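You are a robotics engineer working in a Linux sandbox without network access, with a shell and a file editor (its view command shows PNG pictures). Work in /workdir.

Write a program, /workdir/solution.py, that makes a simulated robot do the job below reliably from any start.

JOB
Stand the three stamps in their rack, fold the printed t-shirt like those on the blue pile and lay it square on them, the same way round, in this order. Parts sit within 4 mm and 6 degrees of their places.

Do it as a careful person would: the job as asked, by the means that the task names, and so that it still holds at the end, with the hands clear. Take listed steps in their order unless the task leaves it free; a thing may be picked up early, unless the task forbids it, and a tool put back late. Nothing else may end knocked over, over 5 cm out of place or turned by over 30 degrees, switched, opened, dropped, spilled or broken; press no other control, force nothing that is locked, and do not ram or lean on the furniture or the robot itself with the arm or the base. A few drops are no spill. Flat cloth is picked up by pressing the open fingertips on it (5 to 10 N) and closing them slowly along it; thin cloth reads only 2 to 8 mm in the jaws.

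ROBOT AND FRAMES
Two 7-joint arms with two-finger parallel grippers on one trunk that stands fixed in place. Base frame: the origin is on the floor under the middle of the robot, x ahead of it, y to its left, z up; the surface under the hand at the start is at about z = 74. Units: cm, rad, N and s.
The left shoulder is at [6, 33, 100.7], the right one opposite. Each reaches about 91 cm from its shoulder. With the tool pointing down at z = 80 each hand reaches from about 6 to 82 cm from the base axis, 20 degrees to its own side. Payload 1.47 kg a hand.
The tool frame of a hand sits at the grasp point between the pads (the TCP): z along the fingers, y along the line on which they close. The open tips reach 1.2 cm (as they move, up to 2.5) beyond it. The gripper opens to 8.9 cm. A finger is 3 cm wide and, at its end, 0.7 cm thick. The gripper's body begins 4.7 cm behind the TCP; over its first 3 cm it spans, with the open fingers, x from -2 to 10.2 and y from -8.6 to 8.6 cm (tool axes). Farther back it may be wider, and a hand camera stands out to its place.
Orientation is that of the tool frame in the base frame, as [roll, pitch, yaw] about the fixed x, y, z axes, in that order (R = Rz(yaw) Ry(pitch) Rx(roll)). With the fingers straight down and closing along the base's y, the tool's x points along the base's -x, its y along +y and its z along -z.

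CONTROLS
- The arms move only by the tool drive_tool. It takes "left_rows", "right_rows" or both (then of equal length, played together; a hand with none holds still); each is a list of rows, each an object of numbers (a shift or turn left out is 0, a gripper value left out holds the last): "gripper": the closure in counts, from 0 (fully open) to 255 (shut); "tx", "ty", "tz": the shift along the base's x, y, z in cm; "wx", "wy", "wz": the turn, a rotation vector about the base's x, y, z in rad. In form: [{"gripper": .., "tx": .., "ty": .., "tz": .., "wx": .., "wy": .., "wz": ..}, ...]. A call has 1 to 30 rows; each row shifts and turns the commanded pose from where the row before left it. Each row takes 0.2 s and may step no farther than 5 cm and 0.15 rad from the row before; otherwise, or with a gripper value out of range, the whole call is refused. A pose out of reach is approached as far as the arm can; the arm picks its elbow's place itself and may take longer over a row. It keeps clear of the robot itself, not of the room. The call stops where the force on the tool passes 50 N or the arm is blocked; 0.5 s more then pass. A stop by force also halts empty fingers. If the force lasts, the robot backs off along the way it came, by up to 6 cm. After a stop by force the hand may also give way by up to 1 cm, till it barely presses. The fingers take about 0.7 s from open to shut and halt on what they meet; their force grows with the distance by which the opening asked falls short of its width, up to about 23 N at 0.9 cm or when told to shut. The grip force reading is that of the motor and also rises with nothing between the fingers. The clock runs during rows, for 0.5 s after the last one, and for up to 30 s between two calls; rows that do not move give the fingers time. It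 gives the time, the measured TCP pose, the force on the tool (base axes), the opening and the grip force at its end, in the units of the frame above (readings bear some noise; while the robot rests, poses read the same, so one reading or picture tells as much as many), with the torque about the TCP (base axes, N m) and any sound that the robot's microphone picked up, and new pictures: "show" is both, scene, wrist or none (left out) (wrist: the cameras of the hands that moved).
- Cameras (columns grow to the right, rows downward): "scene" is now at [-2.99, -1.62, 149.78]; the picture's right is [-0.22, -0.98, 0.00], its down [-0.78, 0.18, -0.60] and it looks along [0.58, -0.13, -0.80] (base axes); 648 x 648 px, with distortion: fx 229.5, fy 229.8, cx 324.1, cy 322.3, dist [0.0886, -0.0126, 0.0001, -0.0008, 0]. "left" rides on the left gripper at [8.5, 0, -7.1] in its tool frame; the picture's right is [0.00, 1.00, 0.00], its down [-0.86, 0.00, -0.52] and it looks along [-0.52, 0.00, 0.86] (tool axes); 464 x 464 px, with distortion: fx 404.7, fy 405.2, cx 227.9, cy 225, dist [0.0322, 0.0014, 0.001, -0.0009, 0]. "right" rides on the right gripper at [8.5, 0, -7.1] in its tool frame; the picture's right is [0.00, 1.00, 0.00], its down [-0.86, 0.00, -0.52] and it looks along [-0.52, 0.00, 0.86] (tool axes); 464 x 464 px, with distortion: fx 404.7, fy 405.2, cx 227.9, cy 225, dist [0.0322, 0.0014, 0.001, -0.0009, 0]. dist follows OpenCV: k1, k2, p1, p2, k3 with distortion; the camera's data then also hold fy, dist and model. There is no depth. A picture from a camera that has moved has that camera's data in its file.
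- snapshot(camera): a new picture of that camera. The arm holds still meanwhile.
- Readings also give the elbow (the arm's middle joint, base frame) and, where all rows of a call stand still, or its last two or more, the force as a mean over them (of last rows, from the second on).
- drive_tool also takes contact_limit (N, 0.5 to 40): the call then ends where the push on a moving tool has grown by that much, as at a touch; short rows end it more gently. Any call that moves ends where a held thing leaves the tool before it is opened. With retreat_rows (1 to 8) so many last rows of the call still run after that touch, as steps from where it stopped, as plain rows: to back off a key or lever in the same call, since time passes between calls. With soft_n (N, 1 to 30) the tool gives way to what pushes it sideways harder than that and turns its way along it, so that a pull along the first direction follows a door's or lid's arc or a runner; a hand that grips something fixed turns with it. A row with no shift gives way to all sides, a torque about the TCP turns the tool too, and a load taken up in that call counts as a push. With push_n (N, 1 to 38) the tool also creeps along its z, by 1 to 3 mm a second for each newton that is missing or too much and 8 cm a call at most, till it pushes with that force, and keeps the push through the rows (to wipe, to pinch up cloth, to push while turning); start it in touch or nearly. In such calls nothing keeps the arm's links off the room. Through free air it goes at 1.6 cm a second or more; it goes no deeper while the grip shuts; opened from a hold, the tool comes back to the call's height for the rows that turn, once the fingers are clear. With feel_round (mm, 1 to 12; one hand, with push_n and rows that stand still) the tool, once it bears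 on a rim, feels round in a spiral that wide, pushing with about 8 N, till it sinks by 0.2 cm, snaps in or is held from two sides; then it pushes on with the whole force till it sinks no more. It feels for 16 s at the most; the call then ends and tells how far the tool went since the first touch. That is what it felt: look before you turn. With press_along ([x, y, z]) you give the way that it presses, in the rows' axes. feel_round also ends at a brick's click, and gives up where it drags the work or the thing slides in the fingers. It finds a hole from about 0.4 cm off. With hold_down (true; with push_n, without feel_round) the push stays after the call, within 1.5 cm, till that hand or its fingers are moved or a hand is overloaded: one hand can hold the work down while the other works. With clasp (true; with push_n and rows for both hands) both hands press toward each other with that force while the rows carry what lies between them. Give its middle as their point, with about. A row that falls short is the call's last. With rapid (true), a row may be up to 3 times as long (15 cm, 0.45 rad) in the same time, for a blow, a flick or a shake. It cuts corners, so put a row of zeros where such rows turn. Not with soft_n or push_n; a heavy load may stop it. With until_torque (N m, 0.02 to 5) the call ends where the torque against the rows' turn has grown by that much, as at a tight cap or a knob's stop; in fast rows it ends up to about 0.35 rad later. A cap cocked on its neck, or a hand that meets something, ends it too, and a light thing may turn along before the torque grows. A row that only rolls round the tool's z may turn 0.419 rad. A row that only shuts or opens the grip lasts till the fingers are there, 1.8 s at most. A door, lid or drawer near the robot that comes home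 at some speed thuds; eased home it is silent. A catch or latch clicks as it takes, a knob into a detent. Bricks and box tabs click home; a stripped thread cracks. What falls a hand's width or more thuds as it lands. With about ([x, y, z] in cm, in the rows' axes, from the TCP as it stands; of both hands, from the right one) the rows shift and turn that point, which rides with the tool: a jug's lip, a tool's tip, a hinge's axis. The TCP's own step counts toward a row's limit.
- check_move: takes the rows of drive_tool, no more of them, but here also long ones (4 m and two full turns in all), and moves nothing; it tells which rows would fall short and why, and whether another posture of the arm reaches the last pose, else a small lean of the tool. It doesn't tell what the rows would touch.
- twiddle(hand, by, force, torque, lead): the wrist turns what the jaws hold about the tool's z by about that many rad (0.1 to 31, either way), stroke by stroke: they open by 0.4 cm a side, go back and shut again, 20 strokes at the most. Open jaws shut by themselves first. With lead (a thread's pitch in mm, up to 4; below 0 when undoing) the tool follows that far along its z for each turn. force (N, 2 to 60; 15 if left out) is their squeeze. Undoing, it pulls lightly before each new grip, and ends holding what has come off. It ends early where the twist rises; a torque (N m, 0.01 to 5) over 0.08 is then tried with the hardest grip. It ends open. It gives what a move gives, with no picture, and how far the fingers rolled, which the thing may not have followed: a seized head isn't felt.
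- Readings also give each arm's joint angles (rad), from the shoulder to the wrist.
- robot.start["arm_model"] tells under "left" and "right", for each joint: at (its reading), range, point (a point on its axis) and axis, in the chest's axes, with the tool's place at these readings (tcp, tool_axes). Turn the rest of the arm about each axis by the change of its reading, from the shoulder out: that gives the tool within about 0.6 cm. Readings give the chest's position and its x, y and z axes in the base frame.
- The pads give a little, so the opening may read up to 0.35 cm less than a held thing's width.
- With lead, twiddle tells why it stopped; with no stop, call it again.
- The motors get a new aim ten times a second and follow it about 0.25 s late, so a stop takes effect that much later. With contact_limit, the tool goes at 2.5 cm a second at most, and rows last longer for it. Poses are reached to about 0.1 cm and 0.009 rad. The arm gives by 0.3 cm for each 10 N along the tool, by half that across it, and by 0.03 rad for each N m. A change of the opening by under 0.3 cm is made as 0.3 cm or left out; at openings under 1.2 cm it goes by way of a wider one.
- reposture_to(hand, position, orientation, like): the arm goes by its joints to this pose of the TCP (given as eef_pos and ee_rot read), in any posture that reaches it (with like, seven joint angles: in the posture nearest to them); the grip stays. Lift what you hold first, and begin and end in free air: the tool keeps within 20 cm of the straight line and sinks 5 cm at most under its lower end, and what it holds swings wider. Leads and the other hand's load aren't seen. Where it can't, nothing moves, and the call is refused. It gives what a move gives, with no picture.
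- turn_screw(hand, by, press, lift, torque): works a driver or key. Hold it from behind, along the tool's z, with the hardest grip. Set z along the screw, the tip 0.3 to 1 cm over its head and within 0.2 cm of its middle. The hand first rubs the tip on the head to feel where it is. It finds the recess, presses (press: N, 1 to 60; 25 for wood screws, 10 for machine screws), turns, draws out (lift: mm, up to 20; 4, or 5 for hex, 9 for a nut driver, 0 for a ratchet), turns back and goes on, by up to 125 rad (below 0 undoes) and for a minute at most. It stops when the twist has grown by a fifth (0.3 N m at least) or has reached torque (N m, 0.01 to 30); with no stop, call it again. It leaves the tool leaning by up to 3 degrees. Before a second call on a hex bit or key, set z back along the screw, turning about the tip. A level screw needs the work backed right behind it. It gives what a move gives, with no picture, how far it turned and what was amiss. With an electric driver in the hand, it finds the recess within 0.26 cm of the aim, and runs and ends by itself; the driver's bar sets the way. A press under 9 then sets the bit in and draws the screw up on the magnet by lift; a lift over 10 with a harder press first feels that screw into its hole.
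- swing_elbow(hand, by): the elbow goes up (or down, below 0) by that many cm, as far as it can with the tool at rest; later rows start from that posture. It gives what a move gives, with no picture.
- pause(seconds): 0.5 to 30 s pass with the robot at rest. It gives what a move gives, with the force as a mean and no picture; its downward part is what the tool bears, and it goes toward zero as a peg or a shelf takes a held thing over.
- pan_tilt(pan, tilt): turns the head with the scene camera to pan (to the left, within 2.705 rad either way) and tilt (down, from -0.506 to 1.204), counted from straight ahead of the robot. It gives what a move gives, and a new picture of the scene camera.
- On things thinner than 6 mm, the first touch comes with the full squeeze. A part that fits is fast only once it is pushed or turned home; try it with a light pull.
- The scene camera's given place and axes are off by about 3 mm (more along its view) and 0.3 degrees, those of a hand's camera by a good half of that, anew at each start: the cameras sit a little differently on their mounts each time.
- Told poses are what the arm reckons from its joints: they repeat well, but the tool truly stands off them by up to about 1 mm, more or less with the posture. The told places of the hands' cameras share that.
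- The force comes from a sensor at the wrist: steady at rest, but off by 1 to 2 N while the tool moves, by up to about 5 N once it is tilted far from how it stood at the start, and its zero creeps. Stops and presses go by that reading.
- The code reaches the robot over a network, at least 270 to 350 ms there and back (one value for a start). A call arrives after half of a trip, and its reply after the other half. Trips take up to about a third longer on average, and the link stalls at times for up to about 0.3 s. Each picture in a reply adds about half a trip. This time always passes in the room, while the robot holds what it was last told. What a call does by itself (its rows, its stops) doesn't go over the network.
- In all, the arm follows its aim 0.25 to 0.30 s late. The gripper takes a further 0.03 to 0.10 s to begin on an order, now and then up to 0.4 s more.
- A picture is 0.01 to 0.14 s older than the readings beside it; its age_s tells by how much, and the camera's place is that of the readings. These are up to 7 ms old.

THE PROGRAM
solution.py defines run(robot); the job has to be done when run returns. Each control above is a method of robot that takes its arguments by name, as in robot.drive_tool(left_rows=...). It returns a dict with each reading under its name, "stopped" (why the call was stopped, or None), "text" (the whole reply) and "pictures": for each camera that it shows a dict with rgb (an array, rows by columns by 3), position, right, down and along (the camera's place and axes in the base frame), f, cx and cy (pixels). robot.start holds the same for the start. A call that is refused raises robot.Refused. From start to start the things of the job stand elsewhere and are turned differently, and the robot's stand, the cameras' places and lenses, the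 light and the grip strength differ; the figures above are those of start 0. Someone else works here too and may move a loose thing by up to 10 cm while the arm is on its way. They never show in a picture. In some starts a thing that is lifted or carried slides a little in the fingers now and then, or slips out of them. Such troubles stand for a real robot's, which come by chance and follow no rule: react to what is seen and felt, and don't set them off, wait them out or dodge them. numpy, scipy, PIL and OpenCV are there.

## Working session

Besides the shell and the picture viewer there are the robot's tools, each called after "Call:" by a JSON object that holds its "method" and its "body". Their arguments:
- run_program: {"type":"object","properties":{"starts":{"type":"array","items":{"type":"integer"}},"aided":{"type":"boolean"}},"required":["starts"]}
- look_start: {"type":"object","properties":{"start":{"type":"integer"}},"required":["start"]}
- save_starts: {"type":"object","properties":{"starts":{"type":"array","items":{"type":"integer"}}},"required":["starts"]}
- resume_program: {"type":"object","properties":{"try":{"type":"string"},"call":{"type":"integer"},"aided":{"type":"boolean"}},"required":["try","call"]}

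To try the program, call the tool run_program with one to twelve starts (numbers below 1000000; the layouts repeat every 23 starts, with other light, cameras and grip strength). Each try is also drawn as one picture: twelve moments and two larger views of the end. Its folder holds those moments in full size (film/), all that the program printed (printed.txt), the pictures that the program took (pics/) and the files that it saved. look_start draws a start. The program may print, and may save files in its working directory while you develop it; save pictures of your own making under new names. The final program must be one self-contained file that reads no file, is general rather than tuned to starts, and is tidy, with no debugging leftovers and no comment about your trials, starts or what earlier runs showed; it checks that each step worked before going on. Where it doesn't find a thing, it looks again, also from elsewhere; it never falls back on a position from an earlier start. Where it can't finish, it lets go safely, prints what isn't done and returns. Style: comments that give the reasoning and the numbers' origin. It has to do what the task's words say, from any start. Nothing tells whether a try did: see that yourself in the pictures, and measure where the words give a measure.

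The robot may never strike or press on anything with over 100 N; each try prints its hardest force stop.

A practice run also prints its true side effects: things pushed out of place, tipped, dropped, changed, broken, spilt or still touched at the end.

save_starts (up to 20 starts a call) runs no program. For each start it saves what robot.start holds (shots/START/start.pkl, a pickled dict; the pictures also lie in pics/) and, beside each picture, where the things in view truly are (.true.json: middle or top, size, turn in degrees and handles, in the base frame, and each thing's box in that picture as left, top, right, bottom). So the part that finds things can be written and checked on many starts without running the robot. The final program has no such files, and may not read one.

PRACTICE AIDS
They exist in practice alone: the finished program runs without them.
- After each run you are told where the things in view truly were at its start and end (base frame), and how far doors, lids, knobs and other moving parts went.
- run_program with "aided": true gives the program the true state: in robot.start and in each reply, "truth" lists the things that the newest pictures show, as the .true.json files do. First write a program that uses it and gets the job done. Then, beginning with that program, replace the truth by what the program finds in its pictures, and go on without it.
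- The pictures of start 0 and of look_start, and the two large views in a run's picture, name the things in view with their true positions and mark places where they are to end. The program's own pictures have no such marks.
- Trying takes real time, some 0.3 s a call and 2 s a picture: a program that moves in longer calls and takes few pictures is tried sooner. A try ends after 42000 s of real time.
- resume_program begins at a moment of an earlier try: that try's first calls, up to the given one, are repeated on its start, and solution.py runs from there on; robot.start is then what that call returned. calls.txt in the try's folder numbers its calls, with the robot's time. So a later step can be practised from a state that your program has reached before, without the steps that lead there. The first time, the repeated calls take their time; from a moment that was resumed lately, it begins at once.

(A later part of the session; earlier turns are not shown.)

Call:
{"method": "run_program", "body": {"starts": [242,244,248,249,250,256,264,265,272,287,288,310]}}

```text
start 242: the program ran to its end; ended at 511 s after 182 calls; force stops 0; side effects: none; picture: runs/091_start242/film.png
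truly, at the start (base frame, cm): stamp rack middle [60.7, 19.5, 75.0], turned -86.0 degrees; carved stamp middle [54.4, -5.2, 76.3], turned 171.0 degrees; carved stamp middle [57.5, 3.8, 76.3], turned -52.0 degrees; carved stamp middle [65.1, 4.8, 76.3], turned 38.0 degrees; printed t-shirt middle [70.1, -30.0, 74.2], its own corners (two of the hem, then the upper outer ends) [[47.0, -13.3, 74.2], [47.0, -46.6, 74.2], [81.6, -55.2, 74.3], [81.6, -4.8, 74.3]], the middle of its top edge [90.4, -30.0, 74.2], 100% lying open
truly, at the end (base frame, cm): stamp rack middle [60.3, 19.8, 75.0], turned -86.0 degrees; carved stamp middle [54.2, 19.4, 77.3], turned -86.0 degrees; carved stamp middle [66.6, 20.1, 77.3], turned -87.0 degrees; carved stamp middle [60.4, 19.8, 77.3], turned 94.0 degrees; printed t-shirt middle [67.4, -70.5, 79.3], its own corners (two of the hem, then the upper outer ends) [[76.1, -68.4, 79.2], [74.4, -74.7, 78.9], [73.4, -64.7, 79.9], [69.9, -75.5, 79.4]], the middle of its top edge [78.1, -73.1, 78.3], 27% lying open
The three stamps stand in their rack.
The t-shirt lies on the pile, with its edges up to 2.1 cm and its size 1.3 cm beyond the pile's, and its print 1.5 cm off theirs.

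start 244: the program ran to its end; ended at 512 s after 186 calls; force stops 0; side effects: none; picture: runs/091_start244/film.png
truly, at the start (base frame, cm): stamp rack middle [62.9, 20.0, 75.0], turned 112.0 degrees; carved stamp middle [47.5, 8.0, 76.3], turned -3.0 degrees; carved stamp middle [64.9, -4.1, 76.3], turned 113.0 degrees; carved stamp middle [54.3, -3.6, 76.3], turned 10.0 degrees; printed t-shirt middle [70.1, -30.0, 74.2], its own corners (two of the hem, then the upper outer ends) [[47.0, -13.3, 74.2], [47.0, -46.6, 74.2], [81.6, -55.2, 74.3], [81.6, -4.8, 74.3]], the middle of its top edge [90.4, -30.0, 74.2], 100% lying open
truly, at the end (base frame, cm): stamp rack middle [62.3, 20.1, 75.0], turned 112.0 degrees; carved stamp middle [62.3, 20.0, 77.3], turned -68.0 degrees; carved stamp middle [68.1, 22.3, 77.3], turned 111.0 degrees; carved stamp middle [56.6, 17.8, 77.3], turned 113.0 degrees; printed t-shirt middle [58.6, -67.3, 79.3], its own corners (two of the hem, then the upper outer ends) [[63.3, -63.0, 79.2], [66.4, -68.2, 79.0], [64.3, -62.7, 79.0], [63.3, -72.4, 79.6]], the middle of its top edge [70.1, -65.5, 77.9], 28% lying open
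The three stamps stand in their rack.
The t-shirt lies on the pile, with its edges up to 0.8 cm and its size 0.3 cm beyond the pile's, and its print 0.4 cm off theirs.

start 248: the program ran to its end; ended at 472 s after 165 calls; force stops 0; side effects: none; picture: runs/091_start248/film.png
truly, at the start (base frame, cm): stamp rack middle [69.3, 17.2, 75.0], turned -102.0 degrees; carved stamp middle [47.3, 26.8, 76.3], turned 33.0 degrees; carved stamp middle [50.7, -2.2, 76.3], turned -55.0 degrees; carved stamp middle [41.4, 2.5, 76.3], turned -160.0 degrees; printed t-shirt middle [60.1, -25.0, 74.2], its own corners (two of the hem, then the upper outer ends) [[37.0, -8.3, 74.2], [37.0, -41.6, 74.2], [71.6, -50.2, 74.3], [71.6, 0.2, 74.3]], the middle of its top edge [80.4, -25.0, 74.2], 100% lying open
truly, at the end (base frame, cm): stamp rack middle [69.1, 17.7, 75.0], turned -103.0 degrees; carved stamp middle [69.1, 17.7, 77.3], turned 78.0 degrees; carved stamp middle [75.2, 16.3, 77.3], turned -103.0 degrees; carved stamp middle [63.1, 19.0, 77.3], turned -102.0 degrees; printed t-shirt middle [56.3, -64.3, 79.3], its own corners (two of the hem, then the upper outer ends) [[64.3, -65.6, 79.3], [64.3, -68.2, 79.1], [62.8, -62.4, 79.0], [58.8, -70.2, 79.4]], the middle of its top edge [67.7, -67.2, 78.3], 27% lying open
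The three stamps stand in their rack.
The t-shirt lies on the pile, with its edges up to 0.3 cm and its size 0.5 cm beyond the pile's, and its print 1.0 cm off theirs.

start 249: the program ran to its end; ended at 614 s after 236 calls; force stops 0; side effects: none; picture: runs/091_start249/film.png
truly, at the start (base frame, cm): stamp rack middle [60.5, 28.7, 75.0], turned 131.0 degrees; carved stamp middle [49.3, 2.3, 76.3], turned 140.0 degrees; carved stamp middle [71.6, 10.0, 76.3], turned -158.0 degrees; carved stamp middle [67.9, -2.6, 76.3], turned 103.0 degrees; printed t-shirt middle [70.1, -25.0, 74.2], its own corners (two of the hem, then the upper outer ends) [[47.0, -8.3, 74.2], [47.0, -41.6, 74.2], [81.6, -50.2, 74.3], [81.6, 0.2, 74.3]], the middle of its top edge [90.4, -25.0, 74.2], 100% lying open
truly, at the end (base frame, cm): stamp rack middle [60.0, 28.7, 75.0], turned 131.0 degrees; carved stamp middle [60.2, 28.7, 77.3], turned 131.0 degrees; carved stamp middle [55.4, 24.6, 77.3], turned 132.0 degrees; carved stamp middle [64.8, 32.8, 77.3], turned 130.0 degrees; printed t-shirt middle [67.0, -66.7, 79.1], its own corners (two of the hem, then the upper outer ends) [[75.2, -64.6, 79.1], [73.2, -72.9, 79.1], [74.4, -65.3, 79.2], [71.4, -72.1, 79.6]], the middle of its top edge [78.2, -70.4, 78.3], 31% lying open
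The three stamps stand in their rack.
The t-shirt lies on the pile, with its edges up to 2.5 cm and its size 1.6 cm beyond the pile's, and its print 1.4 cm off theirs.

start 250: the program ran to its end; ended at 506 s after 182 calls; force stops 0; side effects: none; picture: runs/091_start250/film.png
truly, at the start (base frame, cm): stamp rack middle [65.5, 32.0, 75.0], turned 27.0 degrees; carved stamp middle [38.5, 33.8, 76.3], turned 22.0 degrees; carved stamp middle [53.2, 17.2, 76.3], turned -131.0 degrees; carved stamp middle [42.7, 10.9, 76.3], turned -99.0 degrees; printed t-shirt middle [60.1, -10.0, 74.2], its own corners (two of the hem, then the upper outer ends) [[37.0, 6.7, 74.2], [37.0, -26.6, 74.2], [71.6, -35.2, 74.3], [71.6, 15.2, 74.3]], the middle of its top edge [80.4, -10.0, 74.2], 100% lying open
truly, at the end (base frame, cm): stamp rack middle [65.0, 32.4, 75.0], turned 27.0 degrees; carved stamp middle [62.3, 37.8, 77.3], turned 26.0 degrees; carved stamp middle [65.1, 32.3, 77.3], turned -153.0 degrees; carved stamp middle [68.0, 26.8, 77.3], turned -152.0 degrees; printed t-shirt middle [61.8, -48.2, 79.3], its own corners (two of the hem, then the upper outer ends) [[70.6, -47.0, 79.2], [68.7, -54.5, 79.1], [68.2, -45.4, 79.0], [62.9, -51.3, 79.4]], the middle of its top edge [72.9, -50.0, 78.3], 28% lying open
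The three stamps stand in their rack.
The t-shirt lies on the pile, with its edges up to 0.7 cm and its size 0.4 cm beyond the pile's, and its print 0.8 cm off theirs.

start 256: the program ran to its end; ended at 501 s after 180 calls; force stops 0; side effects: none; picture: runs/091_start256/film.png
truly, at the start (base frame, cm): stamp rack middle [66.5, 21.9, 75.0], turned -172.0 degrees; carved stamp middle [53.7, 10.3, 76.3], turned 59.0 degrees; carved stamp middle [51.5, 27.2, 76.3], turned 165.0 degrees; carved stamp middle [43.0, 14.1, 76.3], turned -87.0 degrees; printed t-shirt middle [65.1, -15.0, 74.2], its own corners (two of the hem, then the upper outer ends) [[42.0, 1.7, 74.2], [42.0, -31.6, 74.2], [76.6, -40.2, 74.3], [76.6, 10.2, 74.3]], the middle of its top edge [85.4, -15.0, 74.2], 100% lying open
truly, at the end (base frame, cm): stamp rack middle [66.0, 22.1, 75.0], turned -172.0 degrees; carved stamp middle [66.1, 22.0, 77.3], turned 7.0 degrees; carved stamp middle [65.3, 28.2, 77.3], turned -173.0 degrees; carved stamp middle [66.9, 15.9, 77.3], turned 9.0 degrees; printed t-shirt middle [62.2, -54.2, 79.4], its own corners (two of the hem, then the upper outer ends) [[67.0, -52.2, 79.0], [66.8, -60.8, 79.5], [68.6, -50.2, 79.9], [66.7, -59.1, 79.9]], the middle of its top edge [73.9, -54.8, 78.3], 28% lying open
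The three stamps stand in their rack.
The t-shirt lies on the pile, with its edges up to 0.9 cm and its size 0.4 cm beyond the pile's, and its print 1.1 cm off theirs.

start 264: the program ran to its end; ended at 566 s after 202 calls; force stops 0; side effects: none; picture: runs/091_start264/film.png
truly, at the start (base frame, cm): stamp rack middle [74.0, 19.0, 75.0], turned 53.0 degrees; carved stamp middle [49.0, -3.5, 76.3], turned -133.0 degrees; carved stamp middle [57.9, 0.8, 76.3], turned 102.0 degrees; carved stamp middle [68.4, -9.0, 76.3], turned 162.0 degrees; printed t-shirt middle [70.1, -30.0, 74.2], its own corners (two of the hem, then the upper outer ends) [[47.0, -13.3, 74.2], [47.0, -46.6, 74.2], [81.6, -55.2, 74.3], [81.6, -4.8, 74.3]], the middle of its top edge [90.4, -30.0, 74.2], 100% lying open
truly, at the end (base frame, cm): stamp rack middle [73.6, 19.1, 75.0], turned 52.0 degrees; carved stamp middle [73.7, 19.1, 77.3], turned -128.0 degrees; carved stamp middle [78.6, 15.3, 77.3], turned 52.0 degrees; carved stamp middle [68.8, 22.8, 77.3], turned -128.0 degrees; printed t-shirt middle [69.1, -69.2, 79.3], its own corners (two of the hem, then the upper outer ends) [[78.0, -67.8, 79.1], [77.1, -74.5, 79.1], [73.0, -64.2, 79.7], [73.7, -74.7, 79.8]], the middle of its top edge [80.2, -71.4, 78.3], 26% lying open
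The three stamps stand in their rack.
The t-shirt lies on the pile, with its edges up to 0.4 cm and its size -0.1 cm beyond the pile's, and its print 1.3 cm off theirs.

start 265: the program ran to its end; ended at 518 s after 185 calls; force stops 0; side effects: none; picture: runs/091_start265/film.png
truly, at the start (base frame, cm): stamp rack middle [60.7, 19.5, 75.0], turned -86.0 degrees; carved stamp middle [54.4, -5.2, 76.3], turned 171.0 degrees; carved stamp middle [57.5, 3.8, 76.3], turned -52.0 degrees; carved stamp middle [65.1, 4.8, 76.3], turned 38.0 degrees; printed t-shirt middle [70.1, -30.0, 74.2], its own corners (two of the hem, then the upper outer ends) [[47.0, -13.3, 74.2], [47.0, -46.6, 74.2], [81.6, -55.2, 74.3], [81.6, -4.8, 74.3]], the middle of its top edge [90.4, -30.0, 74.2], 100% lying open
truly, at the end (base frame, cm): stamp rack middle [60.4, 19.8, 75.0], turned -86.0 degrees; carved stamp middle [54.3, 19.3, 77.3], turned -86.0 degrees; carved stamp middle [66.7, 20.1, 77.3], turned -87.0 degrees; carved stamp middle [60.5, 19.7, 77.3], turned 94.0 degrees; printed t-shirt middle [67.7, -69.7, 79.4], its own corners (two of the hem, then the upper outer ends) [[71.6, -69.5, 79.3], [75.5, -73.2, 79.0], [74.4, -67.5, 79.0], [73.3, -74.6, 80.0]], the middle of its top edge [79.4, -71.1, 78.3], 27% lying open
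The three stamps stand in their rack.
The t-shirt lies on the pile, with its edges up to 1.0 cm and its size 0.3 cm beyond the pile's, and its print 0.4 cm off theirs.

start 272: the program ran to its end; ended at 530 s after 198 calls; force stops 0; side effects: none; picture: runs/091_start272/film.png
truly, at the start (base frame, cm): stamp rack middle [60.5, 28.7, 75.0], turned 131.0 degrees; carved stamp middle [49.3, 2.3, 76.3], turned 140.0 degrees; carved stamp middle [71.6, 10.0, 76.3], turned -158.0 degrees; carved stamp middle [67.9, -2.6, 76.3], turned 103.0 degrees; printed t-shirt middle [70.1, -25.0, 74.2], its own corners (two of the hem, then the upper outer ends) [[47.0, -8.3, 74.2], [47.0, -41.6, 74.2], [81.6, -50.2, 74.3], [81.6, 0.2, 74.3]], the middle of its top edge [90.4, -25.0, 74.2], 100% lying open
truly, at the end (base frame, cm): stamp rack middle [60.1, 28.7, 75.0], turned 131.0 degrees; carved stamp middle [64.8, 32.8, 77.3], turned 130.0 degrees; carved stamp middle [55.5, 24.6, 77.3], turned 131.0 degrees; carved stamp middle [60.1, 28.8, 77.3], turned 131.0 degrees; printed t-shirt middle [66.9, -65.7, 79.3], its own corners (two of the hem, then the upper outer ends) [[71.9, -65.4, 79.3], [75.1, -70.7, 78.9], [73.8, -64.0, 79.4], [68.8, -70.9, 79.5]], the middle of its top edge [77.7, -68.5, 78.3], 27% lying open
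The three stamps stand in their rack.
The t-shirt lies on the pile, with its edges up to 0.8 cm and its size 0.3 cm beyond the pile's, and its print 0.9 cm off theirs.

start 287: the program ran to its end; ended at 534 s after 192 calls; force stops 0; side effects: none; picture: runs/091_start287/film.png
truly, at the start (base frame, cm): stamp rack middle [74.0, 19.0, 75.0], turned 53.0 degrees; carved stamp middle [49.0, -3.5, 76.3], turned -133.0 degrees; carved stamp middle [57.9, 0.8, 76.3], turned 102.0 degrees; carved stamp middle [68.4, -9.0, 76.3], turned 162.0 degrees; printed t-shirt middle [70.1, -30.0, 74.2], its own corners (two of the hem, then the upper outer ends) [[47.0, -13.3, 74.2], [47.0, -46.6, 74.2], [81.6, -55.2, 74.3], [81.6, -4.8, 74.3]], the middle of its top edge [90.4, -30.0, 74.2], 100% lying open
truly, at the end (base frame, cm): stamp rack middle [73.5, 18.7, 75.0], turned 52.0 degrees; carved stamp middle [78.5, 15.0, 77.3], turned -126.0 degrees; carved stamp middle [73.6, 18.7, 77.3], turned 52.0 degrees; carved stamp middle [68.7, 22.5, 77.3], turned -128.0 degrees; printed t-shirt middle [70.5, -68.9, 79.3], its own corners (two of the hem, then the upper outer ends) [[79.6, -65.4, 79.1], [80.1, -72.4, 79.2], [75.1, -67.5, 78.8], [75.0, -73.9, 79.5]], the middle of its top edge [81.2, -70.2, 78.3], 26% lying open
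The three stamps stand in their rack.
The t-shirt lies on the pile, with its edges up to 1.2 cm and its size 0.3 cm beyond the pile's, and its print 0.7 cm off theirs.

start 288: the program ran to its end; ended at 507 s after 185 calls; force stops 0; side effects: none; picture: runs/091_start288/film.png
truly, at the start (base frame, cm): stamp rack middle [60.7, 19.5, 75.0], turned -86.0 degrees; carved stamp middle [54.4, -5.2, 76.3], turned 171.0 degrees; carved stamp middle [57.5, 3.8, 76.3], turned -52.0 degrees; carved stamp middle [65.1, 4.8, 76.3], turned 38.0 degrees; printed t-shirt middle [70.1, -30.0, 74.2], its own corners (two of the hem, then the upper outer ends) [[47.0, -13.3, 74.2], [47.0, -46.6, 74.2], [81.6, -55.2, 74.3], [81.6, -4.8, 74.3]], the middle of its top edge [90.4, -30.0, 74.2], 100% lying open
truly, at the end (base frame, cm): stamp rack middle [60.4, 19.8, 75.0], turned -86.0 degrees; carved stamp middle [54.3, 19.3, 77.3], turned -86.0 degrees; carved stamp middle [66.6, 20.1, 77.3], turned -87.0 degrees; carved stamp middle [60.5, 19.8, 77.3], turned 94.0 degrees; printed t-shirt middle [67.5, -69.5, 79.3], its own corners (two of the hem, then the upper outer ends) [[76.0, -67.0, 79.1], [76.1, -72.3, 79.2], [73.6, -69.2, 78.8], [72.2, -75.2, 79.6]], the middle of its top edge [78.7, -71.5, 78.3], 27% lying open
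The three stamps stand in their rack.
The t-shirt lies on the pile, with its edges up to 0.5 cm and its size 0.1 cm beyond the pile's, and its print 0.4 cm off theirs.

start 310: the program ran to its end; ended at 531 s after 190 calls; force stops 0; side effects: none; picture: runs/091_start310/film.png
truly, at the start (base frame, cm): stamp rack middle [74.0, 19.0, 75.0], turned 53.0 degrees; carved stamp middle [49.0, -3.5, 76.3], turned -133.0 degrees; carved stamp middle [57.9, 0.8, 76.3], turned 102.0 degrees; carved stamp middle [68.4, -9.0, 76.3], turned 162.0 degrees; printed t-shirt middle [70.1, -30.0, 74.2], its own corners (two of the hem, then the upper outer ends) [[47.0, -13.3, 74.2], [47.0, -46.6, 74.2], [81.6, -55.2, 74.3], [81.6, -4.8, 74.3]], the middle of its top edge [90.4, -30.0, 74.2], 100% lying open
truly, at the end (base frame, cm): stamp rack middle [73.4, 18.9, 75.0], turned 53.0 degrees; carved stamp middle [73.5, 18.9, 77.3], turned -127.0 degrees; carved stamp middle [78.5, 15.2, 77.3], turned 54.0 degrees; carved stamp middle [68.5, 22.6, 77.3], turned -127.0 degrees; printed t-shirt middle [69.2, -69.4, 79.4], its own corners (two of the hem, then the upper outer ends) [[76.3, -67.4, 78.9], [77.8, -72.5, 79.2], [74.3, -65.7, 79.6], [73.5, -75.6, 79.5]], the middle of its top edge [80.4, -71.7, 78.3], 27% lying open
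The three stamps stand in their rack.
The t-shirt lies on the pile, with its edges up to 0.6 cm and its size -0.0 cm beyond the pile's, and its print 1.0 cm off theirs.
```

```bash
cd /workdir; cmp solution.py dev/solution_v091.py && echo same; ls runs | tail -15; cd dev; python rid.py 091; ls -la a.png; wc -l ../solution.py
```

```text
same
088_start252
089_start241
090_start241
091_start242
091_start244
091_start248
091_start249
091_start250
091_start256
091_start264
091_start265
091_start272
091_start287
091_start288
091_start310
242  | w12.0 ahead -0.2 0.0 print [-0.7 -1.5] back 0.6  | w12.3 ahead -0.2 0.0 print [-0.5 -1.3] back 0.4
244  | w11.9 ahead 0.0 0.0 print [-0.3  0.2] back 0.4  | w12.5 ahead 0.1 0.2 print [-0.4  0.1] back 0.2
248  | w11.9 ahead 0.2 0.3 print [-0.9  0.5] back 0.3  | w12.5 ahead 0.2 0.3 print [-0.9  0.4] back 0.2
249  | w12.0 ahead 0.0 0.0 print [-0.2 -1.4] back 0.6  | w12.2 ahead -0.1 -0.1 print [-0.1 -1.4] back 0.8
250  | w11.1 ahead -0.1 -0.1 print [-0.4 -0.2] back 0.4  | w12.3 ahead -0.2 -0.2 print [-0.3 -0.6] back 0.4
256  | w11.2 ahead 0.1 0.1 print [-0.6 -0.5] back 0.1  | w12.6 ahead -0.1 -0.1 print [-0.4 -1. ] back 0.3
264  | w11.6 ahead -0.3 -0.3 print [-1.1 -0.9] back -0.1  | w12.3 ahead -0.3 -0.3 print [-1.1 -1. ] back -0.0
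265  | w11.7 ahead -0.5 -0.5 print [ 0.  -0.7] back 0.8  | w12.1 ahead -0.5 -0.5 print [ 0.1 -0.5] back 0.8
272  | w11.9 ahead -0.3 -0.3 print [-0.4 -1. ] back -0.0  | w12.4 ahead -0.2 -0.2 print [-0.4 -0.9] back -0.1
287  | w11.3 ahead -1.0 -1.0 print [-0.2 -0.3] back 1.2  | w12.4 ahead -1.0 -1.0 print [-0.  -0.6] back 1.4
288  | w11.9 ahead -0.4 -0.4 print [-0.1 -0.5] back 0.2  | w12.2 ahead -0.4 -0.4 print [-0.1 -0.5] back 0.3
310  | w11.5 ahead 0.0 0.0 print [-0.5 -0.8] back -0.1  | w12.0 ahead 0.0 0.0 print [-0.5 -0.8] back -0.0
-rw-r--r-- 1 agent agent 1740069 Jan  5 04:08 a.png
1832 ../solution.py
```

View /workdir/dev/a.png

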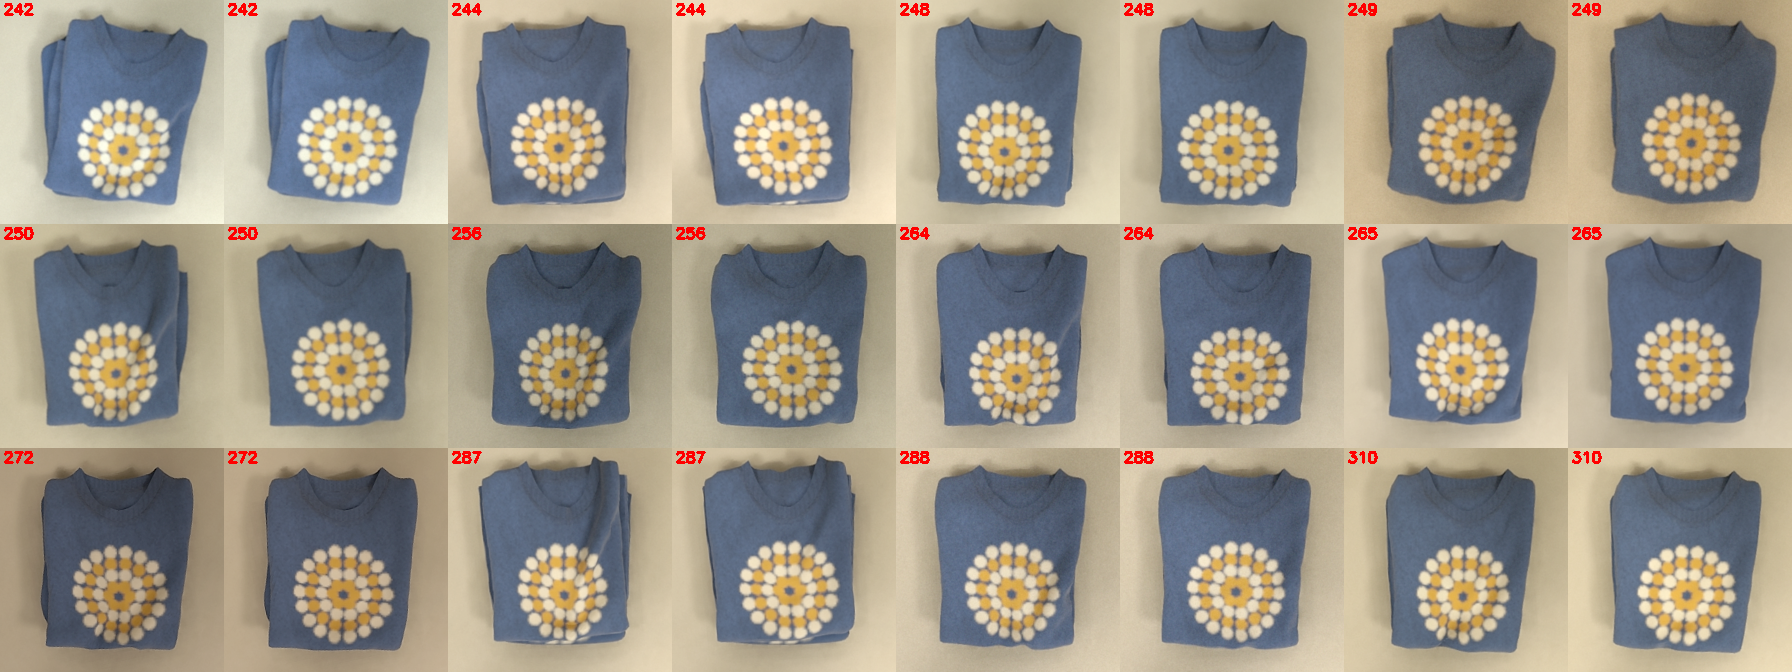

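```bash
cd /workdir; for d in runs/091_*; do echo $d $(ls $d/pics/*_left.png | wc -l) $(wc -l < $d/calls.txt) "$(cat $d/printed.txt | tr '\n' '|' | cut -c1-250)"; done; ls runs/091_start249
```

```text
runs/091_start242 23 182 The three stamps stand in their rack.|The t-shirt lies on the pile, with its edges up to 2.1 cm and its size 1.3 cm beyond the pile's, and its print 1.5 cm off theirs.|
runs/091_start244 23 186 The three stamps stand in their rack.|The t-shirt lies on the pile, with its edges up to 0.8 cm and its size 0.3 cm beyond the pile's, and its print 0.4 cm off theirs.|
runs/091_start248 23 165 The three stamps stand in their rack.|The t-shirt lies on the pile, with its edges up to 0.3 cm and its size 0.5 cm beyond the pile's, and its print 1.0 cm off theirs.|
runs/091_start249 29 236 The three stamps stand in their rack.|The t-shirt lies on the pile, with its edges up to 2.5 cm and its size 1.6 cm beyond the pile's, and its print 1.4 cm off theirs.|
runs/091_start250 27 182 The three stamps stand in their rack.|The t-shirt lies on the pile, with its edges up to 0.7 cm and its size 0.4 cm beyond the pile's, and its print 0.8 cm off theirs.|
runs/091_start256 23 180 The three stamps stand in their rack.|The t-shirt lies on the pile, with its edges up to 0.9 cm and its size 0.4 cm beyond the pile's, and its print 1.1 cm off theirs.|
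runs/091_start264 30 202 The three stamps stand in their rack.|The t-shirt lies on the pile, with its edges up to 0.4 cm and its size -0.1 cm beyond the pile's, and its print 1.3 cm off theirs.|
runs/091_start265 23 185 The three stamps stand in their rack.|The t-shirt lies on the pile, with its edges up to 1.0 cm and its size 0.3 cm beyond the pile's, and its print 0.4 cm off theirs.|
runs/091_start272 27 198 The three stamps stand in their rack.|The t-shirt lies on the pile, with its edges up to 0.8 cm and its size 0.3 cm beyond the pile's, and its print 0.9 cm off theirs.|
runs/091_start287 23 192 The three stamps stand in their rack.|The t-shirt lies on the pile, with its edges up to 1.2 cm and its size 0.3 cm beyond the pile's, and its print 0.7 cm off theirs.|
runs/091_start288 23 185 The three stamps stand in their rack.|The t-shirt lies on the pile, with its edges up to 0.5 cm and its size 0.1 cm beyond the pile's, and its print 0.4 cm off theirs.|
runs/091_start310 23 190 The three stamps stand in their rack.|The t-shirt lies on the pile, with its edges up to 0.6 cm and its size -0.0 cm beyond the pile's, and its print 1.0 cm off theirs.|
calls.txt
film
film.png
pics
printed.txt
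solution.py
```

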